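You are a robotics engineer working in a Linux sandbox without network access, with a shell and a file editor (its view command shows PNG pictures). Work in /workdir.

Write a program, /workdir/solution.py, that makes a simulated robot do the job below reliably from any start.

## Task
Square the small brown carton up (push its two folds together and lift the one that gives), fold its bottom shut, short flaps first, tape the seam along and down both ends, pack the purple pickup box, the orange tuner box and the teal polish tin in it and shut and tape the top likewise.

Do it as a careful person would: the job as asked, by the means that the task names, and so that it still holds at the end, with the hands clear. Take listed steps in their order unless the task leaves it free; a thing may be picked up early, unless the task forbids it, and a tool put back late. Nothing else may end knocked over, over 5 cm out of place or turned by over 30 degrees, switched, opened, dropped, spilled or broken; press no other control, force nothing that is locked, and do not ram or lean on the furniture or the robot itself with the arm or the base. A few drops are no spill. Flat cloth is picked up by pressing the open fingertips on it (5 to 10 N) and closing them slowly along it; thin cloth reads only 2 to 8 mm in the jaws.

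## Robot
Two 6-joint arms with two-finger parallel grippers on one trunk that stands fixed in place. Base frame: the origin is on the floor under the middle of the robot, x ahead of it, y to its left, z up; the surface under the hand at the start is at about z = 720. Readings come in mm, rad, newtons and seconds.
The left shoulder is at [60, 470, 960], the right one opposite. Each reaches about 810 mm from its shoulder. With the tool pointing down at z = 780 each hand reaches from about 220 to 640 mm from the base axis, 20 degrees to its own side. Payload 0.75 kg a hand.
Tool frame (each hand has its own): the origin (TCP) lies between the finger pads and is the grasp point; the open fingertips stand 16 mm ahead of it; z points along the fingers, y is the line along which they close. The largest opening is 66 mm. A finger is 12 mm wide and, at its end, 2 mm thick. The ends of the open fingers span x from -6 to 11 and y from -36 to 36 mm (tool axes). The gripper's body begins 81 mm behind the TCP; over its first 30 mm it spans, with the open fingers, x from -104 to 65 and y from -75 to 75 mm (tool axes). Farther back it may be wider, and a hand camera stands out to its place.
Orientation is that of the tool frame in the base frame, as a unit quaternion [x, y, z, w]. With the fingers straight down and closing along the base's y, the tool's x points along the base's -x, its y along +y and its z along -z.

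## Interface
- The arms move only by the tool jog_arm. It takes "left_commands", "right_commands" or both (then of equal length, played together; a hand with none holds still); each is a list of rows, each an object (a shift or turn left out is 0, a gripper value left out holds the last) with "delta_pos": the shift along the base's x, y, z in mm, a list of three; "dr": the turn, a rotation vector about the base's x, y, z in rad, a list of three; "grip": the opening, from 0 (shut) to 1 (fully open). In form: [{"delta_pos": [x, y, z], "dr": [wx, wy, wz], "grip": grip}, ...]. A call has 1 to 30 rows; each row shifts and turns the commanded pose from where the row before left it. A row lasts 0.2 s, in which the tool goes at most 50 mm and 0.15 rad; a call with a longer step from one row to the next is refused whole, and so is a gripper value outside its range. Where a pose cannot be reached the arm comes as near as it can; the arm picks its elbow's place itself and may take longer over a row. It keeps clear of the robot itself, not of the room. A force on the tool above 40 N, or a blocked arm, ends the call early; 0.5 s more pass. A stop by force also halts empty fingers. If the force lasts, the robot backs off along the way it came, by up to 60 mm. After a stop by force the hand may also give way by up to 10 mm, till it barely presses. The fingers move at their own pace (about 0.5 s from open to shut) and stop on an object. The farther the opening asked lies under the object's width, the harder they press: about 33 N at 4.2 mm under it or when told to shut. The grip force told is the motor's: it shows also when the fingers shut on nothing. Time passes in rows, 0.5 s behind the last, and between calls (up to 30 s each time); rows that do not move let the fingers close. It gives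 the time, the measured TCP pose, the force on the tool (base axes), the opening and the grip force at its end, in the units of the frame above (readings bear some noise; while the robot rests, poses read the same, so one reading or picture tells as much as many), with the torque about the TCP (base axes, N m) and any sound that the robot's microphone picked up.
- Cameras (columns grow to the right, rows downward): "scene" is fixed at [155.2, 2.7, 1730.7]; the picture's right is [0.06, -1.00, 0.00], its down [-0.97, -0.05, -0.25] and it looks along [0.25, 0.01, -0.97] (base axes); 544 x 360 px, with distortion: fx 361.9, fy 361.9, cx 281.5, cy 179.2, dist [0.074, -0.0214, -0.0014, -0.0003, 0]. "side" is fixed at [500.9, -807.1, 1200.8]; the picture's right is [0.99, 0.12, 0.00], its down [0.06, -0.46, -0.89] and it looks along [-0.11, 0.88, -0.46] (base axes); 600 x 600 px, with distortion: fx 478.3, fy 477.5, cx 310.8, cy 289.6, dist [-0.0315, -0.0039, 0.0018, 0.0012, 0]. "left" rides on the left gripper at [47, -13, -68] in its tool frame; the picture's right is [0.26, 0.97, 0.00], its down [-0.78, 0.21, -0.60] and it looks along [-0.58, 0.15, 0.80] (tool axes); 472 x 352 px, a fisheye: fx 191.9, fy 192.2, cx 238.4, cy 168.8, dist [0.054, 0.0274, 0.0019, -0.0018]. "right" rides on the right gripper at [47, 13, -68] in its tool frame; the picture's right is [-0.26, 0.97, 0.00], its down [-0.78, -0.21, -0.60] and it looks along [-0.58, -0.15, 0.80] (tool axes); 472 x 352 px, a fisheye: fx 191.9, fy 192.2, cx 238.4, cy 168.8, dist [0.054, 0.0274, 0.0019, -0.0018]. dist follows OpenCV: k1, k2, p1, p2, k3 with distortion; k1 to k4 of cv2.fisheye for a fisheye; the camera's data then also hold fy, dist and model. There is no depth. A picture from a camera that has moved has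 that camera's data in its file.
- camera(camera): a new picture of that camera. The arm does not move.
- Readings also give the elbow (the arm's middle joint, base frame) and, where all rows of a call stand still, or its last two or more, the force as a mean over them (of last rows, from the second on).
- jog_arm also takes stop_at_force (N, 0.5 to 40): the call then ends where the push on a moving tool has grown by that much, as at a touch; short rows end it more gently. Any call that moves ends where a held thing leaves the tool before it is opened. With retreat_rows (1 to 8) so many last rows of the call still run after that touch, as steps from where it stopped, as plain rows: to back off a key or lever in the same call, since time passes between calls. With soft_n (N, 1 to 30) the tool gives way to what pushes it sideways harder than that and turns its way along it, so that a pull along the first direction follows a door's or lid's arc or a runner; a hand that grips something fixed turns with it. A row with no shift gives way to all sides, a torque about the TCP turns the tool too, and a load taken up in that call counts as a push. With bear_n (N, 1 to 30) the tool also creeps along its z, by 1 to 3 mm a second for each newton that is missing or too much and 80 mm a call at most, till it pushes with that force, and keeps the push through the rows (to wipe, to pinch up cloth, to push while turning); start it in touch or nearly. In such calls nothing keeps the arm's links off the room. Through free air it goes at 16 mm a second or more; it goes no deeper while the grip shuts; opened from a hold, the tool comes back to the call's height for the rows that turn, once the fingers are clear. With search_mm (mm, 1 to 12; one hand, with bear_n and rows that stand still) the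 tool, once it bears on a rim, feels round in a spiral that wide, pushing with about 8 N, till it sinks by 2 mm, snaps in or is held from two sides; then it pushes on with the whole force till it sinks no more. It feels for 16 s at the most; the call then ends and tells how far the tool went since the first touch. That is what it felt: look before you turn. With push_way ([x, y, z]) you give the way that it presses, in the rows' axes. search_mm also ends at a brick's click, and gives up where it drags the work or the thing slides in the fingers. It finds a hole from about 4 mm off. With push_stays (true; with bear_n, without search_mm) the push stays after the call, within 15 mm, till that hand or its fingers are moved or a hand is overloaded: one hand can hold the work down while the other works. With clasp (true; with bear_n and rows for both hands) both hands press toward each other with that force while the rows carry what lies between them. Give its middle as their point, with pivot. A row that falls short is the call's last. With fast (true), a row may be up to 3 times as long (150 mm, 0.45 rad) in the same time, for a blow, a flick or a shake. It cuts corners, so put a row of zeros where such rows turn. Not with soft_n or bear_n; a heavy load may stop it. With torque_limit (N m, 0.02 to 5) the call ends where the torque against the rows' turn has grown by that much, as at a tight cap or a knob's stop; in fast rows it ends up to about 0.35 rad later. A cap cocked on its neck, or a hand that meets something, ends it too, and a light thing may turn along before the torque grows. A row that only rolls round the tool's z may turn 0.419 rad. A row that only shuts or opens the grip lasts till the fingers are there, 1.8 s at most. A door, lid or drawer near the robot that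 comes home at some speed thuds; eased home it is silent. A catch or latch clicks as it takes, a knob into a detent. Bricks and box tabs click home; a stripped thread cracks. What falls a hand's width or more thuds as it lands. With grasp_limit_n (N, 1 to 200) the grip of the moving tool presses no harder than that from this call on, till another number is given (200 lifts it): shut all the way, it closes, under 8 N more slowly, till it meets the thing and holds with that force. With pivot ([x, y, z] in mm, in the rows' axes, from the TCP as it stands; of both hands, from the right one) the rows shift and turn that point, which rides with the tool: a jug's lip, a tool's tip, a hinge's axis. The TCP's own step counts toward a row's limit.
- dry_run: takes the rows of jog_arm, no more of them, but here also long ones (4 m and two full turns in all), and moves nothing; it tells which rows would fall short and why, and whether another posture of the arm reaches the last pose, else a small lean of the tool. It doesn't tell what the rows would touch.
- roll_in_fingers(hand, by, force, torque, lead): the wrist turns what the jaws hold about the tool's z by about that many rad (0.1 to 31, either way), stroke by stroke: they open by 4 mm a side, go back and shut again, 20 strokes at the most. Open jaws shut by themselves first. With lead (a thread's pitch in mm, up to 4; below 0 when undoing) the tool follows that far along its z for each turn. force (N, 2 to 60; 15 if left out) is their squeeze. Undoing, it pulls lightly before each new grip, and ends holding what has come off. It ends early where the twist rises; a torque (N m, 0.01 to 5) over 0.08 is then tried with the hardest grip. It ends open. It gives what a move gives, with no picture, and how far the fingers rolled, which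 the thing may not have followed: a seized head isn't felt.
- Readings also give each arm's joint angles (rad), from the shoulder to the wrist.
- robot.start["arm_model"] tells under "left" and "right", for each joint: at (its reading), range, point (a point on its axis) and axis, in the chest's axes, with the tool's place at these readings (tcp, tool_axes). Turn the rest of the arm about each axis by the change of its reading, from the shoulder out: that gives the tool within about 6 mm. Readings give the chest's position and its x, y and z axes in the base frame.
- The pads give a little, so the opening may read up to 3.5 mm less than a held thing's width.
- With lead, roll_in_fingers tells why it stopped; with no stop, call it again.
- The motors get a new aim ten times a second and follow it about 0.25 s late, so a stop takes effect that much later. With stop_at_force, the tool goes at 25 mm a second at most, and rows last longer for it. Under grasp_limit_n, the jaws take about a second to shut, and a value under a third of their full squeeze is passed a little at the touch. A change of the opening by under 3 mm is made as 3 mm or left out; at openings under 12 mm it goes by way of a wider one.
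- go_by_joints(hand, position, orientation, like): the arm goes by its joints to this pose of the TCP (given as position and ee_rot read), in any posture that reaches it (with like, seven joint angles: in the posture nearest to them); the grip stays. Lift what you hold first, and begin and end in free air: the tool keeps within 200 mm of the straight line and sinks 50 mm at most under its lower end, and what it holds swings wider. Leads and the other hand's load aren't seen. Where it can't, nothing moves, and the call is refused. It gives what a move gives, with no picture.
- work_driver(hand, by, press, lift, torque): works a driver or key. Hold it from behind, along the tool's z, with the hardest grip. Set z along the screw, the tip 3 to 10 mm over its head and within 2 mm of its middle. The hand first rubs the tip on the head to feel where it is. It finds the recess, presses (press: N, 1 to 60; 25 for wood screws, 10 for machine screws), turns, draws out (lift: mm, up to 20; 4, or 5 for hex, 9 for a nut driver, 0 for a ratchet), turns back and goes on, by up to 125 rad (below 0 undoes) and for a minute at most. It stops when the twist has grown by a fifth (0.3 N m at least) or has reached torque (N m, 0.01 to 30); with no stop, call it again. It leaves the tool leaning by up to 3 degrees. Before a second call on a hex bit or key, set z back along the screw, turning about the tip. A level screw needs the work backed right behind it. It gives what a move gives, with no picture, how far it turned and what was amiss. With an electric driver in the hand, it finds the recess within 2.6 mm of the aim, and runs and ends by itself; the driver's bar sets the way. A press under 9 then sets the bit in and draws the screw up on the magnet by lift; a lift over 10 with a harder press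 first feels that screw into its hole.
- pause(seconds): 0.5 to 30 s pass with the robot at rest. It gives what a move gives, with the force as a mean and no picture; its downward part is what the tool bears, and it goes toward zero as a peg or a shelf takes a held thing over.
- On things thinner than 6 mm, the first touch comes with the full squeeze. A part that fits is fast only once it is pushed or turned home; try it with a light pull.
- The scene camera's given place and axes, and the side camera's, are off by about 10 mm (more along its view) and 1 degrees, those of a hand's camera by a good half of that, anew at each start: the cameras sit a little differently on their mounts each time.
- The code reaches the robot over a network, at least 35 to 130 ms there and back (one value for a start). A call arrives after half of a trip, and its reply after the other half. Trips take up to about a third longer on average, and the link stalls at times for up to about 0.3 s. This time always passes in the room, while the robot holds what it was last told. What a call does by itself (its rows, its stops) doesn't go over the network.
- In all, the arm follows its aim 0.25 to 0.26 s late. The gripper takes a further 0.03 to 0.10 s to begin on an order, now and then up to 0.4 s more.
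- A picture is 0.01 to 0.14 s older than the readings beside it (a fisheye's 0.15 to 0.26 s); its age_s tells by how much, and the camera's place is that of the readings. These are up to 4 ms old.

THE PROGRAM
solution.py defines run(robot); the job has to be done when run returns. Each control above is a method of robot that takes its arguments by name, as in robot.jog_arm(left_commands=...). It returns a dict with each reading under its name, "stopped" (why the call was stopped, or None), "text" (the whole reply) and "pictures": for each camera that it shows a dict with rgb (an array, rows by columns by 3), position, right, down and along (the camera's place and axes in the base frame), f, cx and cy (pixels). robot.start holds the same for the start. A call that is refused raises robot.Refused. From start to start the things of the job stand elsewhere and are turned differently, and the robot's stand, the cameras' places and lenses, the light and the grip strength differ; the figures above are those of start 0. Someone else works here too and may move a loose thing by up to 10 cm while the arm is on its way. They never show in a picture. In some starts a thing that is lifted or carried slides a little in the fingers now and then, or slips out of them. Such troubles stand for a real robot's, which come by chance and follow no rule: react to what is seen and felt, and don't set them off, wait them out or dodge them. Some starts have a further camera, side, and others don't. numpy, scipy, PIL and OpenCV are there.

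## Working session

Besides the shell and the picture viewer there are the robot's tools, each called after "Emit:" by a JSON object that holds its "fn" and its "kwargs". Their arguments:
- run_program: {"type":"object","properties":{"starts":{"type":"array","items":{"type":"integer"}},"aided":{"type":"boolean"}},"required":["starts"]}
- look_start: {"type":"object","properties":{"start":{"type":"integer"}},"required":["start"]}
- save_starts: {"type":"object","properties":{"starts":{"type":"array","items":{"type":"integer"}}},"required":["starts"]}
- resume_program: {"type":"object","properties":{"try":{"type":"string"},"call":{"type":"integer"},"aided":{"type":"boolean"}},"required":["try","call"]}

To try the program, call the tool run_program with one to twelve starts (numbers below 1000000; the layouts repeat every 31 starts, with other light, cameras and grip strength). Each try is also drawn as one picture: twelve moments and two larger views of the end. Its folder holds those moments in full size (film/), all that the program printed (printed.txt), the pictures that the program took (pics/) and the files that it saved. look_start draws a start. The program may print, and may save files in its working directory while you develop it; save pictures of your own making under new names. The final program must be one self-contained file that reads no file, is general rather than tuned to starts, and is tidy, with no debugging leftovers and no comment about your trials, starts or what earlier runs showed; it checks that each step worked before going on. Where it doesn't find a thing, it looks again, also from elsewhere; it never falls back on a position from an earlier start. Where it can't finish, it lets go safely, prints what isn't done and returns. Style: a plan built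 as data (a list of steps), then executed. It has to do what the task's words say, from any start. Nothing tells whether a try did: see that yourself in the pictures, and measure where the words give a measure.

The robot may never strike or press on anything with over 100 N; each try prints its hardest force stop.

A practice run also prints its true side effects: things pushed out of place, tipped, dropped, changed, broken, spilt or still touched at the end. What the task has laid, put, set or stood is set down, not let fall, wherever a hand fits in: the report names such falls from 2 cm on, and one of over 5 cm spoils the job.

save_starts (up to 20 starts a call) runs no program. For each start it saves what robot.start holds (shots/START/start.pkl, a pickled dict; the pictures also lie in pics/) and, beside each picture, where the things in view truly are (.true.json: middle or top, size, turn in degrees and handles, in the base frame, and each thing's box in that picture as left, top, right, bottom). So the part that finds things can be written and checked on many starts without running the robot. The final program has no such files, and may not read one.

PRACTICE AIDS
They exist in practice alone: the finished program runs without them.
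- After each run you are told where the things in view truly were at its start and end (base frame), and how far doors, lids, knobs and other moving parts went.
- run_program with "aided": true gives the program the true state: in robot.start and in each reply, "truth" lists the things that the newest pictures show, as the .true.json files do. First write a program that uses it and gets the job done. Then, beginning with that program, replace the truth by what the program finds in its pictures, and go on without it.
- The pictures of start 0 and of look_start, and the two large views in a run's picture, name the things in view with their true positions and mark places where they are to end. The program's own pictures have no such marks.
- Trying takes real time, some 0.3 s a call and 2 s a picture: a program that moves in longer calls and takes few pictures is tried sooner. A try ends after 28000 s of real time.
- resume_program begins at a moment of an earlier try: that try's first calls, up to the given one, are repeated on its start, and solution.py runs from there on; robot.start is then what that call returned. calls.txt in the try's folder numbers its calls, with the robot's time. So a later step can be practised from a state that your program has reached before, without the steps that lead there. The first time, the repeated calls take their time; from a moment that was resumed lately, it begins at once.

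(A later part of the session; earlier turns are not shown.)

View /workdir/view/m.png

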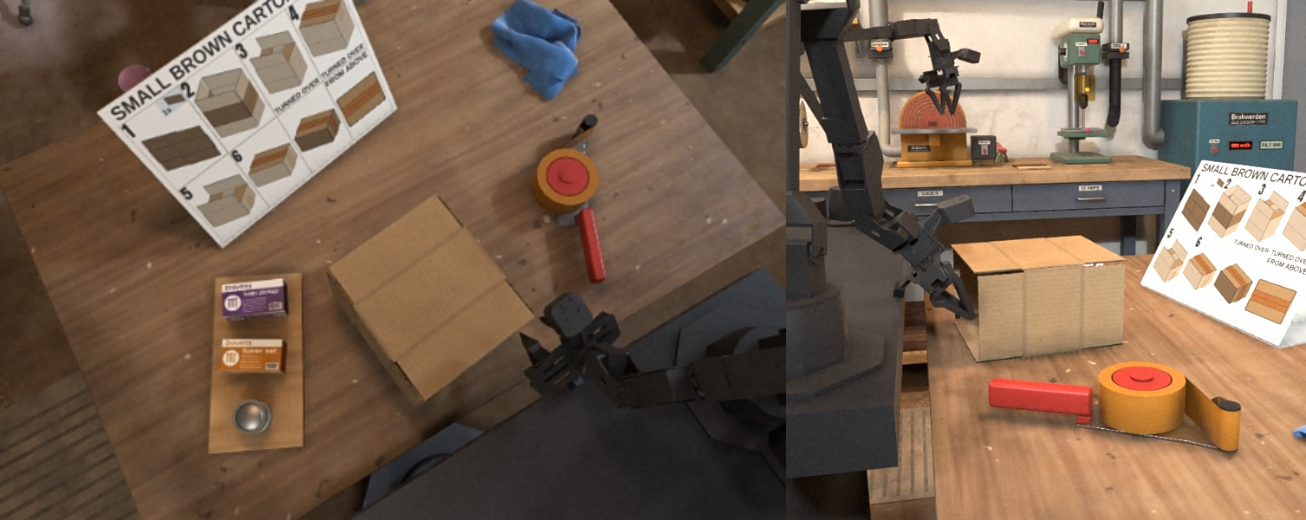

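```bash
cd /workdir; wc -l src/*; cat src/i_tape.py
```

```text
    89 src/a_geometry.py
   355 src/b_arm.py
   257 src/c_vision.py
   234 src/d_things.py
   217 src/e_sight.py
   209 src/f_job.py
   216 src/g_square.py
   161 src/h_flaps.py
   238 src/i_tape.py
   223 src/j_pack.py
    63 src/y_plan.py
   132 src/z_dev.py
  2394 total


# ---------------------------------------------------------------------------------------------------------------------
# Taping. The gun runs from the right end to the left one, held from the near side.
# ---------------------------------------------------------------------------------------------------------------------
TAPING = (388, -148, -49)
PITCH, STEEP = 40, 56
ON_TOP, ON_END = 11.5, LONG / 2 + CARD + 12

# Stages of the roller: along the seam, above the flaps, the gun's lean ahead, the push ahead and down, and how far it
# is aimed to the far side to make up for the gun's twisting in the jaws.
READY = [(-190, 50, -10), (-150, 22, -15), (-140, -56, -15)]
FIRST_END = [(-ON_END, -56, -15, 4, 0, 2), (-ON_END, -56, -15, 8, 0, 5), (-ON_END, -4, -15, 8, 0, 9)]
FIRST_CORNER = [(-ON_END, -4, -14, 0, 0, 2), (-ON_END, 24, -10, 0, 0, -4), (-87, 24, -6, 0, 0, -5)]
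FIRST_HALF = [(-87, ON_TOP, -6, 0, 5, -5), (-60, ON_TOP, 0, 1, 5), (-12, ON_TOP, 0, 1, 5), (-12, ON_TOP, 0, 0, 5)]
SECOND_HALF = [(40, ON_TOP, 10, 1, 6), (70, ON_TOP, 28, 2, 6), (88, ON_TOP, 45, 1, 6, 2), (108, ON_TOP, 53, 1, 6, 3)]
SECOND_CORNER = [(120, 13, 53, 0, 1, 3), (138, 8, 53, 0, 0, 3), (138, -12, 53, 0, 0, 3)]
SECOND_END = [(ON_END, -12, 54, -4, 0, 7), (ON_END, -12, 54, -8, 0, 11), (ON_END, -35, 54, -8, 1, 15), (ON_END, -62, 48, -8, 1, 17)]
CUT = [(ON_END, -62, 41, -7, 0, 16), (ON_END, -61, 34, -7, 0, 16), (ON_END + 3, -60, 26, -6, 0, 14)]
AWAY = [(160, -50, 25), (160, 60, 20)]


def held_gun(pitch):
    """The gun in the tool's axes, pitched so far toward the fingertips."""
    axes = np.column_stack([vec(cosd(pitch), 0, sind(pitch)), -Y, vec(sind(pitch), 0, -cosd(pitch))])
    return Gun(-axes @ Gun.GRIP, axes)


def twisted(held, R, force, sign=1):
    """The held gun as it prises the jaws apart under its weight and a push of the roller."""
    moment = np.cross(held.point(*Gun.ROLL), R.T @ -Z * held.weight) + np.cross(held.point(*Gun.ROLLER), R.T @ -force)
    angle = sign * np.sign(moment[2]) * np.interp(abs(moment[2]), (0, 300, 600, 1100, 2000), (0, 1.5, 8, 15, 18))
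    return held.moved(np.r_[np.zeros(3), held.axes[2] * angle - Y * sign * abs(angle) / 6])


def rolling(carton, held, along, height, lean, ahead=0, down=0, aside=0):
    travel = -carton.axes[:, 0]
    u, w = -Z * cosd(lean) - travel * sind(lean), Z * sind(lean) - travel * cosd(lean)
    axes, force = np.column_stack([u, w, np.cross(u, w)]), travel * ahead - Z * down
    gun = twisted(held, axes @ held.axes.T, force)
    point = carton.middle + Z * (LONG_HINGE + CARD / 2 + height) + travel * along + np.cross(travel, Z) * aside
    return Pose.touching(point, axes @ gun.axes.T, gun.point(*Gun.ROLLER), None, force)


def lifting(gun, pitch, twist):
    """The hand's way down to the handle, and up with it while the roller's end stays on the table."""
    def raised(steep):
        axes = flat @ turn(Y, steep)
        return Pose(gun.point(*Gun.GRIP) + (flat - axes) @ vec(199, 0, -21), axes @ held_gun(min(steep, pitch)).axes.T)

    flat = turn(Z, twist) @ gun.axes
    return [replace(raised(0) + Z * 110, gap=52), *map(raised, (0, 12, 24, 36, 46, STEEP))]


def carrying(low, ready, held, sense):
    """From the gun's home to the carton, keeping it so steep that it does not pivot in the fingers."""
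    before, after = (azimuth(pose.R @ held.axes[:, 2]) for pose in (low, ready))
    whole, hub = (after - before) % 360 - 360 * (sense < 0), ready.p - vec(0, 70, 0)
    start = low + Z * 80
    return [replace(start.turned(Z, whole * share, start.p), p=start.p + (hub - start.p) * (share, share, share ** 0.5))
            for share in np.linspace(0, 1, 7)] + [ready]


def fetching(job, gun, held, twist, sense):
    lift = lifting(gun, 90 - np.degrees(np.arccos(held.axes[2, 0])), twist)
    return lift, carrying(lift[-1], rolling(job.carton, held, *READY[0]), held, sense)


def best_fetch(job, gun, held, limit=16):
    """The twist of the hand against the handle, and the sense in which the wrist then rolls."""
    def cost(choice):
        path = sum(fetching(job, gun, held, *choice), [])
        room = job.right.track(in_step({job.right: path}, 200, 50)[job.right], False)[1]
        return lack(room, 0.09) + abs(choice[0]) / 30

    return min(product(range(-limit, limit + 1, 2), (1, -1)), key=cost)


def holding_down(carton, along, aside, stance, gap):
    """The left hand's way onto the shut flaps, so far along the seam and toward the far side."""
    travel = -carton.axes[:, 0]
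    point = carton.middle + Z * (LONG_HINGE + CARD / 2) + travel * along + np.cross(travel, Z) * aside
    pose = Pose.touching(point, aim(carton.yaw + stance[0], *stance[1:]), TIP_LOW, gap)
    return [pose + Z * (25 if aside else 62), replace(pose, force=-Z * 6), replace(pose, force=-Z * 18)]


def take_gun(job):
    """Lift the handle in a light grip till the gun has its pitch, then hold it fast and bring it to the carton."""
    hand, held, gun = job.right, held_gun(PITCH), job.things['gun']
    twist, sense = best_fetch(job, gun, held)
    job.reach(hand, sum(fetching(job, gun, held, twist, sense), []), 'gun')
    twist += gun.yaw - job.check('gun', hand).yaw
    (_, grip, *lift), carry = fetching(job, job.things['gun'], held, twist, sense)
    job.settle({hand: grip + Z * 8}, speed=70)
    job.feel(hand, grip + -Z * 5)
    job.move({hand: grip}, speed=20)
    job.grasp(hand, 'gun', 14, 30, 15)
    rg(job, 'grasped %s %s' % (twist, sense))
    del job.things['gun']
    hand.held = held
    job.settle({hand: lift}, speed=60, spin=15)
    rg(job, 'raised')
    job.grasp(hand, 'gun', 14, 30)
    job.move({hand: carry}, spin=30)
    rg(job, 'ready')


def put_gun_back(job):
    hand, travel = job.right, -job.carton.axes[:, 0]
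    (above, flat, *lift, raised), carry = fetching(job, job.gun_home, hand.held, *best_fetch(job, job.gun_home, hand.held, 20))
    over = carry[-1] + travel * ((hand.goal.point(hand.held.point(*Gun.ROLLER)) - carry[-1].point()) @ travel)
    nearest = min(range(len(carry)), key=lambda k: norm(turn_between(carry[k].R, hand.goal.R)))
    job.move({hand: [over] * (nearest >= len(carry) - 2) + [*carry[nearest::-1], raised + Z * 10]}, spin=30)
    job.settle({hand: raised + Z * 3}, speed=30)
    rg(job, 'over home')
    job.grip({hand: 0}, grasp_limit_n=15)
    job.move({hand: lift[::-1]}, speed=50, spin=14)
    hand.held = None
    job.settle({hand: flat + Z * 3}, speed=25)
    rg(job, 'down')
    job.let_go(hand, 52)
    job.things['gun'] = job.gun_home
    job.move({hand: above}, speed=90)


def look_at_gun(job):
    """See how the gun sits in the right hand while it hangs free."""
    hand, views = job.right, job.views(job.left, fixed=['scene'])
    views[1].leave_out(job.carton.faces()[:4].reshape(-1, 3), 2)
    gun, share = tinted(twisted(hand.held, hand.at.R, np.zeros(3)).carried(hand.at), views)
    job.noted('gun', gun, Fit(0, share, 0, 0, 0))
    if share < 0.5:
        raise Trouble('the gun does not sit in the hand as it should')
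    hand.held = twisted(gun.within(hand.at), hand.at.R, np.zeros(3), -1)


def hold_down(job, along, aside, stances, gap, stages):
    """Press the left fingers on the flaps, clear of the right hand and the gun at the stages."""
    left, right = job.hands
    busy = right.track([rolling(job.carton, right.held, *stage) for stage in stages], False)[0]
    boxes = job.obstacles('carton') + [box for q in busy for box in right.boxes(q)]
    stance = min(stances, key=lambda stance: round(strain(left, holding_down(job.carton, along, aside, stance, gap), boxes)[0], 1))
    job.reach(left, holding_down(job.carton, along, aside, stance, gap), 'carton')
    above, *press = holding_down(job.carton if aside else job.check('carton', left), along, aside, stance, gap)
    job.settle({left: above})
    job.move({left: press}, speed=35)
    sh(job, 'held %s' % (stance,), left)
    job.things['carton'] = job.carton.bent(90, 90, 90, 90)


def roll(job, stages, speed=30, move=Job.move):
    for stage in stages:
        move(job, {job.right: rolling(job.carton, job.right.held, *stage)}, speed=speed, spin=14)
        rg(job, stage)


def roll_end(job, stages):
    """Press the tape on along an end wall; again a little to one side if it is not heard to come off the roll."""
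    for aside in (0, 9, -9):
        shifted = [(*stage[:5], stage[5] + aside) for stage in stages]
        roll(job, [stages[-1][:3], stages[0][:3]] * bool(aside) + shifted[:2])
        job.sounds = ''
        roll(job, shifted[2:])
        if 'rip' in job.sounds:
            break


def tape_first_half(job):
    left, right = job.hands
    hold_down(job, 40, 0, [(0, 42), (0, 38), (0, 47)], JAWS, FIRST_HALF[-1:])
    roll(job, READY[1:2], 80, Job.settle)
    job.check('carton', left)
    look_at_gun(job)
    roll(job, READY[2:], 60, Job.settle)
    roll(job, FIRST_END[:1])
    early = np.clip(3 + right.miss @ job.carton.axes[:, 0], -16, 16)
    right.held = right.held.moved([0, -early, 0, 0, 0, 0])
    roll_end(job, FIRST_END)
    roll(job, FIRST_CORNER[:-1])
    roll(job, FIRST_CORNER[-1:], move=Job.settle)
    roll(job, FIRST_HALF)


def tape_second_half(job):
    left = job.left
    job.release(left)
    job.shift({left: Z * 30 - job.carton.axes[:, 0] * 25}, speed=60)
    job.shift({left: np.cross(Z, job.carton.axes[:, 0]) * 110}, speed=90)
    hold_down(job, 10, 53, product((-45, -55, -35), (54, 48, 60), (-45, 0)), 0, FIRST_HALF[-1:] + SECOND_HALF + CUT[:1])
    roll(job, SECOND_HALF + SECOND_CORNER[:-1])
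    roll(job, SECOND_CORNER[-1:], move=Job.settle)
    roll_end(job, SECOND_END)
    roll(job, CUT)
    roll(job, AWAY, 70)
    job.release(left)
    job.shift({left: Z * 60})
    job.park(left)


def stripe(view, start, end, across):
    """The share of the way from start to end on which a band of strong colour stands out from the card beside it."""
    offsets = np.arange(-62, 63, 2.0)
    pixels = view.camera.pixel(np.linspace(start, end, 12)[:, None] + offsets[:, None] * across)
    strength = sample(view.redness + view.yellowness, pixels)
    contrast = max((np.median(strength[:, abs(offsets - middle) < 16], 1) - np.median(strength[:, abs(offsets - middle) > 32], 1)
                    for middle in range(-16, 17, 4)), key=np.mean)
    log('  stripe', view.name, (contrast * 100).round())
    return np.mean(contrast > 0.15)


def taped(job):
    """Whether the flaps stay flat, and tape shows along the seam and down both ends."""
    carton = job.carton
    if min(carton.bends[carton.upper_end, [FRONT, BACK]]) < 78:
        return False
    top, along, across = carton.middle + Z * LONG_HINGE, carton.axes[:, 0], np.cross(Z, carton.axes[:, 0])
    shares = [stripe(job.views(fixed=['scene'])[0], top - along * 96, top + along * 96, across)]
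    for hand in job.hands:
        job.reach(hand, [replace(from_end(carton, hand, (0, 48), -90, 70, 30), gap=JAWS)])
        edge = top - along * hand.side * (LONG / 2 + CARD)
        shares.append(stripe(job.views(hand, fixed=())[0], edge - Z * 8, edge - Z * 44, across))
    job.park()
    return min(shares) > 0.8


def tape(job):
    if taped(job):
        return
    bring(job, *TAPING)
    job.find_again('gun')
    take_gun(job)
    tape_first_half(job)
    tape_second_half(job)
    put_gun_back(job)
    job.find_again('gun')
    job.see('carton', job.carton, job.carton.bent(52, 87, 52, 87))
    if not taped(job):
        raise Trouble('the tape does not hold the seam and both ends')
```

```bash
cd /workdir; cat src/f_job.py src/y_plan.py src/z_dev.py
```

```text
# ---------------------------------------------------------------------------------------------------------------------
# What is known of the bench, and the moves and looks that all steps share
# ---------------------------------------------------------------------------------------------------------------------
PARK = (285, 552, 1090, 20, 10, 0)
LOOKOUTS = [(450, 200, 920, -80, 50, 160), (280, -30, 940, 10, 25, -5), (330, 100, 970, -30, 20, 0),
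            (420, 220, 920, -125, 35, -35), (270, -30, 930, 20, 50, -130), (260, 290, 920, -80, 30, -25)]


def posture(hand, row):
    """Joint angles for a row of x, y, z, azimuth, tilt and roll of the left hand; mirrored for the right one."""
    x, y, z, toward, tilt, roll = row
    return hand.track([Pose(vec(x, y * hand.side, z), aim(toward * hand.side, tilt, roll * hand.side))], False)[0][0]


def lack(have, ample):
    """A cost that is 0 where there is ample room and 1 where there is none."""
    return max(0.0, 1 - have / ample) ** 2


def strain(hand, poses, boxes):
    """The cost of following the poses past the boxes, and the joint angles to begin with."""
    options, steps = [], in_step({hand: poses}, 200, 50)[hand]
    hardest = int(np.argmax([norm(pose.force) for pose in steps]))
    for flipped in (False, True):
        q, room = hand.track(steps, flipped)
        cost = lack(room, 0.2) + 0.02 * (flipped != (hand.joints[4] < 0))
        if cost < 30:
            stretch = norm(hand.pose(q[hardest] + hand.give(q[hardest], steps[hardest])).p - hand.pose(q[hardest]).p)
            cost += lack(64 - stretch, 16) + lack(hand.clearance(q, boxes, max(pose.gap or 0 for pose in poses)).min(), 25)
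        options.append((cost, q[0]))
    return min(options, key=lambda option: option[0])


def room_for(thing, boxes):
    """How far the thing keeps off the boxes, seen from above."""
    corners = np.array([box.corners() for box in thing.boxes()])[:, BOX_EDGES]
    points = corners[:, :, :1] + (corners[:, :, 1:] - corners[:, :, :1]) * np.linspace(0, 1, 5)[:, None]
    return min(replace(box, size=box.size + Z * 400).distance(points).min() for box in boxes)


def descend(cost, values, steps):
    """Values near the given ones at which the cost is low, by trying ever shorter steps along each of them."""
    values = np.array(values, float)
    best = cost(values)
    for size in (1, 0.5, 0.25):
        for _ in range(6):
            tries = [values + step * size for step in np.concatenate([np.diag(steps), -np.diag(steps)])]
            costs = [cost(attempt) for attempt in tries]
            if min(costs) >= best:
                break
            best, values = min(costs), tries[int(np.argmin(costs))]
    return best, values


def minimise(cost, *ranges):
    """The least cost and its values, from the best few points of a grid."""
    starts = sorted(product(*ranges), key=cost)[:3]
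    return min((descend(cost, start, [(r[1] - r[0]) / 2 for r in ranges]) for start in starts), key=lambda found: found[0])


class Job(Rig):
    def __init__(self, robot):
        super().__init__(robot)
        self.errors = {name: np.zeros(6) for name in ('scene', 'side') if name in robot.start['pictures']}
        self.things, self.leaflet = {}, []

    @property
    def carton(self):
        return self.things['carton']

    def obstacles(self, *but):
        return self.leaflet + [box for name, thing in self.things.items() if name not in but for box in thing.boxes()]

    def views(self, *hands, fixed=None):
        """New pictures from the hands' cameras and from those that stand still."""
        if hands:
            self.wait(0.5)
        return [view_of(self.call('camera', camera=name)['pictures'][name], name, self.hands, self.errors.get(name))
                for name in [*(self.errors if fixed is None else fixed), *(hand.name for hand in hands)]]

    def park(self, *hands):
        for hand in hands or self.hands:
            if np.abs(posture(hand, PARK) - hand.joints).max() > 0.15:
                self.swing(hand, posture(hand, PARK), self.obstacles(), JAWS)

    def reach(self, hand, poses, *touched):
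        """Go to the first pose in a posture from which the hand can follow the rest."""
        cost, q = strain(hand, poses, self.obstacles(*touched))
        if cost > 2.5:
            raise Trouble(f'the {hand.name} hand has no room for its next move')
        self.swing(hand, q, self.obstacles(), poses[0].gap)

    def grasp(self, hand, what, least, most, force=200):
        self.grip({hand: 0}, grasp_limit_n=force)
        if not least < hand.gap < most:
            raise Trouble(f'the {what} is not between the fingers')
        hand.holds = what

    def effort(self, paths, *touched):
        boxes = self.obstacles(*touched)
        return sum(strain(hand, poses, boxes)[0] for hand, poses in paths.items())

    def both(self, pairs):
        """Paths for the two hands from pairs of poses."""
        return {hand: list(poses) for hand, poses in zip(self.hands, zip(*pairs))}

    def look(self, name, views, guesses=(), radius=0, angle=0):
        """Bring a thing's place up to date, searching so far round the guesses. False if it is not seen there."""
        guesses = list(guesses or [self.things[name]])
        others = [other for key, other in self.things.items() if key not in (name, 'board')]
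        if radius:
            afar, yaws = [view for view in views if not view.hand], np.arange(-angle, angle + 1, 3)
            peaks = sorted((peak for guess in guesses for peak in sweep(guess, afar, radius, yaws)), key=lambda peak: -peak[0])
            guesses = guesses[:1] + [guess for _, guess in peaks[:5]]
        (found,), result = best_fit(guesses, views, others)
        seen = result.match > (0.4 if name == 'carton' else 0.3) and result.count > 12
        if seen:
            self.things[name] = found
        self.noted(name, found, result)
        return seen

    def see(self, name, *guesses):
        """Find a thing again, with the hands out of the way."""
        self.park()
        views = self.views()
        if not any(self.look(name, views, guesses, radius, angle) for radius, angle in ((39, 15), (126, 36))):
            raise Trouble(f'the {name} is not where or as it should be')
        return self.things[name]

    def check(self, name, *hands):
        """A last look at a thing from the hands that are about to touch it."""
        before = self.things[name]
        if not self.look(name, self.views(*hands)) or norm(self.things[name].middle - before.middle) > 20:
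            raise Trouble(f'the {name} has moved')
        return self.things[name]

    def noted(self, *what):
        pass

    def find(self, name, thing, around, radius):
        """Look for a thing that lies flat: from above, and failing that from the side and with the hands."""
        def all_views():
            yield from self.views()
            for hand, row in product(self.hands, LOOKOUTS[1:3]):
                self.park(self.other(hand))
                self.swing(hand, posture(hand, row), self.obstacles(), JAWS)
                yield from self.views(hand, fixed=())

        for view in all_views():
            if self.spot_in(view, name, thing, around, radius):
                return
        raise Trouble(f'the {name} is not to be seen')

    def find_again(self, name):
        """Find a box, the tin or the gun near its last place, on the board or beside it."""
        self.park()
        self.find(name, self.things[name], self.things[name].middle, 170)
        thing, (board,) = self.things[name], self.things['board'].boxes()
        if name in goods():
            raised = board.distance(at_height(thing.middle, board.middle[2])) < 0
            self.things[name] = replace(thing, middle=at_height(thing.middle, TABLE + raised * board.size[2] + thing.size[2] / 2))
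        self.park()
        self.look(name, self.views())
        return self.things[name]

    def spot_in(self, view, name, thing, around, radius):
        usable = view.usable.copy()
        for box in self.obstacles(name, 'board', *(goods() if name == 'board' else ())):
            view.leave_out(box.corners(), 0)
        found, view.usable = spot(thing, view, around, radius), usable
        if found:
            self.things[name] = found
        return bool(found)


def survey(job):
    """Find all things, and learn from them where the cameras and the fingertips truly are."""
    job.things.clear()
    job.park()
    fixed = job.views()
    job.leaflet = find_leaflet(fixed[0])
    wanted = [('carton', flat_carton(), vec(400, -150, 0), 280), ('board', order_board(), vec(420, 200, 0), 280),
              *((name, thing, vec(420, 200, 0), 330) for name, thing in goods().items()),
              ('gun', Gun(vec(0, 0, TABLE + 29), np.eye(3)), vec(400, -480, 0), 240)]
    for name, *search in wanted:
        if not job.spot_in(fixed[0], name, *search):
            job.find(name, *search)
            job.park()
    views = list(fixed)
    for hand in job.hands:
        for row in LOOKOUTS:
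            job.swing(hand, posture(hand, row), job.obstacles(), JAWS)
            views += job.views(hand, fixed=())
        job.park(hand)
    marks = ['carton', 'board', 'purple box', 'orange box']
    fitted, offs = calibrate([job.things[name] for name in marks], views, job.hands)
    if fixed[0] not in offs or min(sum(view.hand is hand for view in offs) for hand in job.hands) < 4:
        raise Trouble('the pictures do not agree with each other')
    job.errors = {view.name: offs[view] for view in fixed if view in offs}
    job.things.update(zip(marks, fitted))
    views = job.views()
    for name, *search in wanted:
        if name not in marks or not job.look(name, views):
            if not job.spot_in(views[0], name, *search):
                job.find(name, *search)
            job.look(name, views)
    job.gun_home = job.things['gun']


# ---------------------------------------------------------------------------------------------------------------------
# The plan
# ---------------------------------------------------------------------------------------------------------------------
ATTEMPTS = 4
PLAN = [
    ('look round and calibrate', survey),
    ('square the carton up', square_up),
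    ('stand it on end', stand_up),
    ('fold the short bottom flaps', fold_short_flaps),
    ('fold the long bottom flaps', fold_long_flaps),
    ('tape the bottom', tape),
    ('turn the carton over', turn_over),
    ('pack the purple box', pack, 'purple box'),
    ('pack the orange box', pack, 'orange box'),
    ('pack the tin', pack, 'tin'),
    ('fold the short top flaps', fold_short_flaps),
    ('fold the long top flaps', fold_long_flaps),
    ('tape the top', tape),
]


def let_go_safely(job):
    """Put down what the hands hold, and draw them back the way their fingers point."""
    job.release(*job.hands)
    for hand in sorted(job.hands, key=lambda hand: bool(hand.held)):
        name = hand.holds
        if hand.held and hand.gap < 10:
            job.things[name] = hand.held.carried(hand.at)
            job.let_go(hand, JAWS)
        elif name == 'gun' and hand.held:
            job.shift({hand: Z * max(0, job.carton.middle[2] + 110 - hand.at.point(hand.held.point(*Gun.ROLLER))[2])}, speed=60)
            put_gun_back(job)
        elif hand.held:
            high = max(hand.at.p[2], TABLE + 255)
            job.move({hand: [replace(pose, p=at_height(pose.p, high)) for pose in (hand.at, hand.source)]}, speed=100)
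            set_down(job, hand, name, hand.source, JAWS)
        elif name:
            job.let_go(hand, 52)
        if hand.clearance(hand.joints[None], job.obstacles())[0] < 25:
            job.move({hand: [hand.goal.back(60), hand.goal.back(60) + Z * 50]}, speed=60)
        job.park(hand)


def attempt(job, what, do, *arguments):
    """Do a step, and after any trouble look afresh and try again. False if it cannot be done."""
    for number in range(ATTEMPTS):
        try:
            if number and 'carton' in job.things:
                job.see('carton')
            do(job, *arguments)
            return True
        except (Trouble, job.robot.Refused) as trouble:
            print(f'{what}: {trouble}')
            job.noted_trouble(trouble)
        for _ in range(3):
            try:
                let_go_safely(job)
                break
            except (Trouble, job.robot.Refused) as trouble:
                print(f'letting go: {trouble}')
    return False


# ===== development harness =====
import builtins, glob, io, os, pickle, time, traceback
np.set_printoptions(precision=1, suppress=True, linewidth=200)
def log(*a):
    t = ' '.join(str(np.round(x, 1)) if isinstance(x, (float, np.floating)) else str(x) for x in a)
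    t = re.sub(r'\s+', ' ', t).replace('[ ', '[').replace(' ]', ']'); t = re.sub(r'\.([\] ])', r'\1', t).replace('-0 ', '0 ').replace('-0]', '0]')
    with open('log.txt', 'a') as f: builtins.print(SPY.n, t, file=f)
print = log
class _P(pickle.Pickler):
    def persistent_id(s, o):
        if isinstance(o, Spy): return 'robot'
        if isinstance(o, type) and globals().get(o.__name__) is o: return o.__name__
class _U(pickle.Unpickler):
    def persistent_load(s, i): return globals().get('SPY') if i == 'robot' else globals()[i]
def dumps(o): f = io.BytesIO(); _P(f).dump(o); return f.getvalue()
def loads(b): return _U(io.BytesIO(b)).load()
class Spy:
    def __init__(s, robot): s.r, s.n, s.truth, s.start, s.Refused, s.job, s.shots = robot, 0, {}, robot.start, robot.Refused, None, []; s.take(robot.start)
    def take(s, r):
        for t in r.get('truth') or []:
            k = t['name'].replace('small brown ', ''); old = s.truth.get(k)
            if old and 'centre' in t and not k.startswith(('carton', 'red')) and norm(vec(*t['centre']) - old['centre']) > 12 and not any(h.holds for h in s.job.hands): s.moved = getattr(s, 'moved', []) + [(s.n, k)]
            s.truth[k] = dict(t, n=s.n)
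    def __getattr__(s, name):
        if name not in ('jog_arm', 'camera', 'pause', 'go_by_joints'): raise AttributeError(name)
        def call(**k):
            try: r = getattr(s.r, name)(**k)
            except s.Refused as e: s.n += 1; log('  REFUSED', name, str(e)[:150]); raise
            s.n += 1; s.take(r)
            extra = [l for l in r['text'].split('\n') if l and not l.startswith(('clock', 'left_', 'right_', 'chest', 'left joints', 'right joints', 'stops so far', 'stopped in'))]
            if name != 'camera' and (extra or r['stopped'] and 'as was asked' not in r['stopped']): log('  !', (r['stopped'] or '')[:110], ' '.join(extra)[:160])
            if name == 'camera' and s.job:
                pickle.dump((r['pictures'][k['camera']], s.truth, dumps(s.job.hands)), open('s%04d_%s.pkl' % (s.n, k['camera']), 'wb'))
            return r
        return call
NAMES = {'carton': 'carton', 'board': 'order board', 'purple box': 'purple pickup box', 'orange box': 'orange tuner box', 'tin': 'teal polish tin', 'gun': 'red tape gun'}
def true_carton(T, shear=90, still=False):
    ALL = T
    T = {k[7:]: t for k, t in T.items() if k.startswith('carton ') and 'pivot' in t}
    n = max(t.get('n', 0) for t in T.values()); T = {k: t for k, t in T.items() if t.get('n', 0) == n or still}
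    th = [180 - t['now'] if k == 'back wall' else t['now'] for k, t in T.items() if k.endswith('wall')]
    m = Carton(vec(0, 0, 0), np.eye(3), th[0] if th else shear, np.zeros((2, 4))); A, B = [], []; g = m.slant; o = np.cross(g, Z)
    for k, t in T.items():
        w = k.split()
        if w[1] == 'wall': p, ax = m.at(*{'right': (1, -1), 'back': (1, 1), 'left': (-1, 1)}[w[0]]), Z
        else:
            e = 1 if w[1] == 'bottom' else -1; m.bends[(e + 1) // 2, ['front', 'right', 'back', 'left'].index(w[0])] = t['now']
            p, ax = {'front': (m.at(0, -1, e * 50.5) - Y * 1.7, -X), 'back': (m.at(0, 1, e * 50.5) + Y * 1.7, X), 'right': (m.at(1, 0, e * 47) + o * 1.7, -g), 'left': (m.at(-1, 0, e * 47) - o * 1.7, g)}[w[0]]; ax = ax * e
        A += [p - ax * 30, p + ax * 30]; B += [vec(*t['pivot']) - vec(*t['axis']) * 30, vec(*t['pivot']) + vec(*t['axis']) * 30]
    A, B = np.array(A), np.array(B)
    if np.linalg.svd(A - A.mean(0))[1][1] < 10: return true_carton(ALL, shear, True) if not still else m
    R = Rotation.align_vectors(B - B.mean(0), A - A.mean(0))[0].as_matrix()
    if abs(R[2, 2]) > 0.7 and R[:, 0] @ heading(-55) < 0: return Carton(B.mean(0) - R @ A.mean(0), R * (-1, -1, 1), m.shear, np.roll(m.bends, 2, 1))
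    return Carton(B.mean(0) - R @ A.mean(0), R, m.shear, m.bends)
def true_things(t):
    out = {'carton': true_carton(t, still=True)}
    for k, o in {**goods(), 'board': Block(vec(0, 0, TABLE + 4.5), np.eye(3), vec(150, 290, 9), 'any'), 'gun': Gun(vec(0, 0, TABLE + 29), np.eye(3))}.items():
        if NAMES[k] in t: out[k] = o.placed(vec(*t[NAMES[k]]['centre']), t[NAMES[k]]['yaw'])
    return out

def gauge(job, p=None):
    if not hasattr(job, 'shift0'):
        T = true_things(SPY.truth); ks = [k for k in ('carton', 'board') if k in T]; job.shift0 = np.mean([(job.things[k].middle - T[k].middle) * (1, 1, 0) for k in ks[:1]], 0)
    return job.shift0
def truth_of(job, name):
    if name == 'carton': t = true_carton(SPY.truth, job.carton.shear)
    else:
        T = SPY.truth[NAMES[name]]; t = job.things[name].placed(vec(*T['centre']), T['yaw']); t.middle[2] = T['centre'][2]; t.tilt = T['tilt']
    t.middle = t.middle + getattr(job, 'shift0', 0); return t
def told(c):
    tip = np.degrees(np.arccos(np.abs(c.axes[2]).max()))
    return 'C%s d%.0f%s th%.0f%s' % (c.middle.round().astype(int), c.yaw, ' tip%.0f' % tip if tip > 1.5 else '', c.shear, ''.join(' %s%s' % (n, b.round().astype(int)) for n, b in zip('TB', c.bends) if np.abs(b).max() > 2.5 and b.min() < 87))
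def sh(job, tag='', *hands):
    log(tag, *['%s e%s f%s%s' % (h.name[0], (h.at.p - h.goal.p).round(), h.force.round(), ' o%.0f' % h.gap if h.gap < 65 else '') for h in hands], told(truth_of(job, 'carton')) if SPY.truth else '')
def rs(job, tag):
    if not SPY.truth: return
    c = truth_of(job, 'carton'); way = unit(at_height(job.carton.axes[:, 0], 0)); F = np.array([way, Z]); o = []
    P = [c.at(a, b) for a in (-1, 1) for b in (-1, 1)]; pair = max((P[0], P[3]), (P[1], P[2]), key=lambda p: norm(p[0] - p[1]) * (1 if c.shear < 90 else -1)); pair = sorted(pair, key=lambda p: p @ way)
    for h, p in zip(job.hands, pair): o += [h.name[0], 'tip%s e%s f%s' % ((F @ (h.at.point(TIP_HIGH) - p)).round(), (F @ h.miss).round(), (F @ h.force).round())]
    log(tag, *o, 'z', np.sort([p[2] - TABLE for p in P])[:2].round(), 'near %.0f' % (pair[0][2] - TABLE), 'th%.0f' % c.shear, 'x%.0f' % (job.left.miss @ np.cross(Z, way)))
def gun_true(t, guess):
    from scipy.optimize import least_squares
    c = vec(*t['centre']); hv = vec(*t['handles'][0]) - c
    def res(r):
        R = guess @ rotation(r); u = R[:, 0]
        return np.r_[R @ vec(-93.8, -18.2, 0) - hv, np.degrees(np.arccos(np.clip(R[2, 2], -1, 1))) - t['tilt'], 2 * np.hypot(u[0], u[1]) * wrap(azimuth(u) - t['yaw']), (np.abs(R[2]) @ vec(307, 125, 58) - np.diff(t['foot_top_z'])) / 2, r / 100]
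    return Gun(c, guess @ rotation(least_squares(res, np.zeros(3)).x))
def true_gun(job):
    h = job.right; g = gun_true(SPY.truth['red tape gun'], (h.held.carried(h.at) if h.held else job.things.get('gun', job.gun_home)).axes); return replace(g, middle=g.middle + job.shift0)
def rg(job, tag):
    if not SPY.truth: return log(tag)
    h = job.right; g = true_gun(job); c = truth_of(job, 'carton'); T = -at_height(c.axes[:, 0], 0); F = np.array([T, np.cross(T, Z), Z]); r = F @ (g.point(*Gun.ROLLER) - c.middle - Z * 52.3); G = g.within(h.at)
    e = turn_between(held_gun(PITCH).axes, G.axes) @ G.axes
    log(re.sub(r'\.\d+|,', '', str(tag)), 'R%s L%.0f t%.0f y%.0f' % (r.round(), np.degrees(np.arctan2(-g.axes[:, 0] @ T, -g.axes[2, 0])), np.degrees(g.axes[2, 2]), np.degrees(g.axes[:, 2] @ T)), 'in', (G.point(*Gun.GRIP) @ G.axes).round(), e.round(), 'e%s f%s o%.0f' % ((F @ h.miss).round(), (F @ h.force).round(), h.gap), 'C%s d%.0f' % (c.middle[:2].round(), c.yaw), c.bends[c.upper_end, ::2].round() if c.bends[c.upper_end, ::2].min() < 88 else '')
def ri(job, tag, h, name):
    if not SPY.truth: return log(tag)
    t = SPY.truth[NAMES[name]]; c = truth_of(job, 'carton'); m = vec(*t['centre']) + job.shift0; F = turn(Z, c.yaw)
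    log(tag, h.name[0], 'e%s f%s o%.0f' % (h.miss.round(), h.force.round(), h.gap), 'in', (h.at.R.T @ (m - h.at.p)).round(), 'C', ((m - c.middle) @ F).round()[:2], 'z', t['foot_top_z'], 'tilt', t['tilt'], 'dy%.0f' % wrap(t['yaw'] - azimuth(h.at.R[:, 1]) + 90, 180), 'C%s d%.0f' % (c.middle[:2].round(), c.yaw), '' if t['n'] == SPY.n else 'old')
def noted(job, name, found, result):
    if not SPY.truth or name != 'carton' and NAMES[name] not in SPY.truth: return log('  look', name, 'm%.2f n%d' % (result.match, result.count), told(found) if name == 'carton' else found.middle.round())
    if not hasattr(job, 'shift0'): return
    if name == 'gun' and job.right.held:
        t = true_gun(job); return log('  look gun m%.2f n%d' % (result.match, result.count), 'roller err', ((found.point(*Gun.ROLLER) - t.point(*Gun.ROLLER)) @ t.axes).round(), (turn_between(t.axes, found.axes) @ t.axes).round())
    t = truth_of(job, name); e = np.r_[(found.middle - t.middle)[:2], 0 if name == 'tin' else wrap(found.yaw - t.yaw, 180)]
    log('  look', name[:6], 'm%.2f n%d' % (result.match, result.count), 'err', e.round(), *(('th%.0f' % (found.shear - t.shear), '' if t.lying else (found.bends - t.bends)[t.upper_end].round(), told(t)) if name == 'carton' else ()))
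Job.noted = noted
def noted_trouble(job, e):
    log('TROUBLE', [(f.name, f.lineno) for f in traceback.extract_tb(e.__traceback__)[1:5]], getattr(SPY, 'moved', '')); job.views(*job.hands); sh(job, '', *job.hands)
Job.noted_trouble = noted_trouble
def run(robot):
    global SPY
    SPY = Spy(robot); job = SPY.job = Job(SPY); first = 0; marks = {}
    for f in glob.glob('/workdir/runs/%s/marks.pkl' % globals().get('RESUME', 'none')):
        for n, (k, blob, truth) in pickle.load(open(f, 'rb')).items():
            old = loads(blob)
            if abs(old.reply['clock'] - robot.start['clock']) < 3 and all(norm(h.reading.p - g.reading.p) < 1 for h, g in zip(old.hands, job.hands)) and n:
                SPY.n, first, SPY.job, SPY.truth = n, k, old, {**truth, **{k: dict(t, n=n) for k, t in SPY.truth.items()}}; marks = {m: v for m, v in pickle.load(open(f, 'rb')).items() if m <= n}; log('resumed', f, k)
    job = SPY.job
    try:
        for k, (what, do, *arguments) in list(enumerate(PLAN))[first:globals().get('LAST')]:
            job.reply = {key: v for key, v in job.reply.items() if key != 'pictures'}; marks[SPY.n] = (k, dumps(job), dict(SPY.truth)); pickle.dump(marks, open('marks.pkl', 'wb'))
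            t0 = time.process_time(); log('==', k, what, 't%d' % job.reply['clock'])
            if not globals().get('RETRY'): do(job, *arguments)
            elif not attempt(job, what, do, *arguments): raise Trouble('gave up')
            if k == 0 and SPY.truth:
                T = true_things(SPY.truth); gauge(job); log('  gauge', job.shift0, *[n[0] + str(np.r_[(t.middle - T[n].middle - job.shift0)[:2], 0 if n == 'tin' else wrap(t.yaw - T[n].yaw, 180)].round()) for n, t in job.things.items() if n in T])
        job.reply = {key: v for key, v in job.reply.items() if key != 'pictures'}; marks[SPY.n] = (k + 1, dumps(job), dict(SPY.truth)); pickle.dump(marks, open('marks.pkl', 'wb'))
        log('== end t%d cpu%d' % (job.reply['clock'], time.process_time()), getattr(SPY, 'moved', ''))
    except Exception as e:
        log('FAILED', repr(e) if isinstance(e, Trouble) else traceback.format_exc()[-500:], [(f.name, f.lineno) for f in traceback.extract_tb(e.__traceback__)[2:5]], getattr(SPY, 'moved', '')); job.views(*job.hands); sh(job, '', *job.hands)
```

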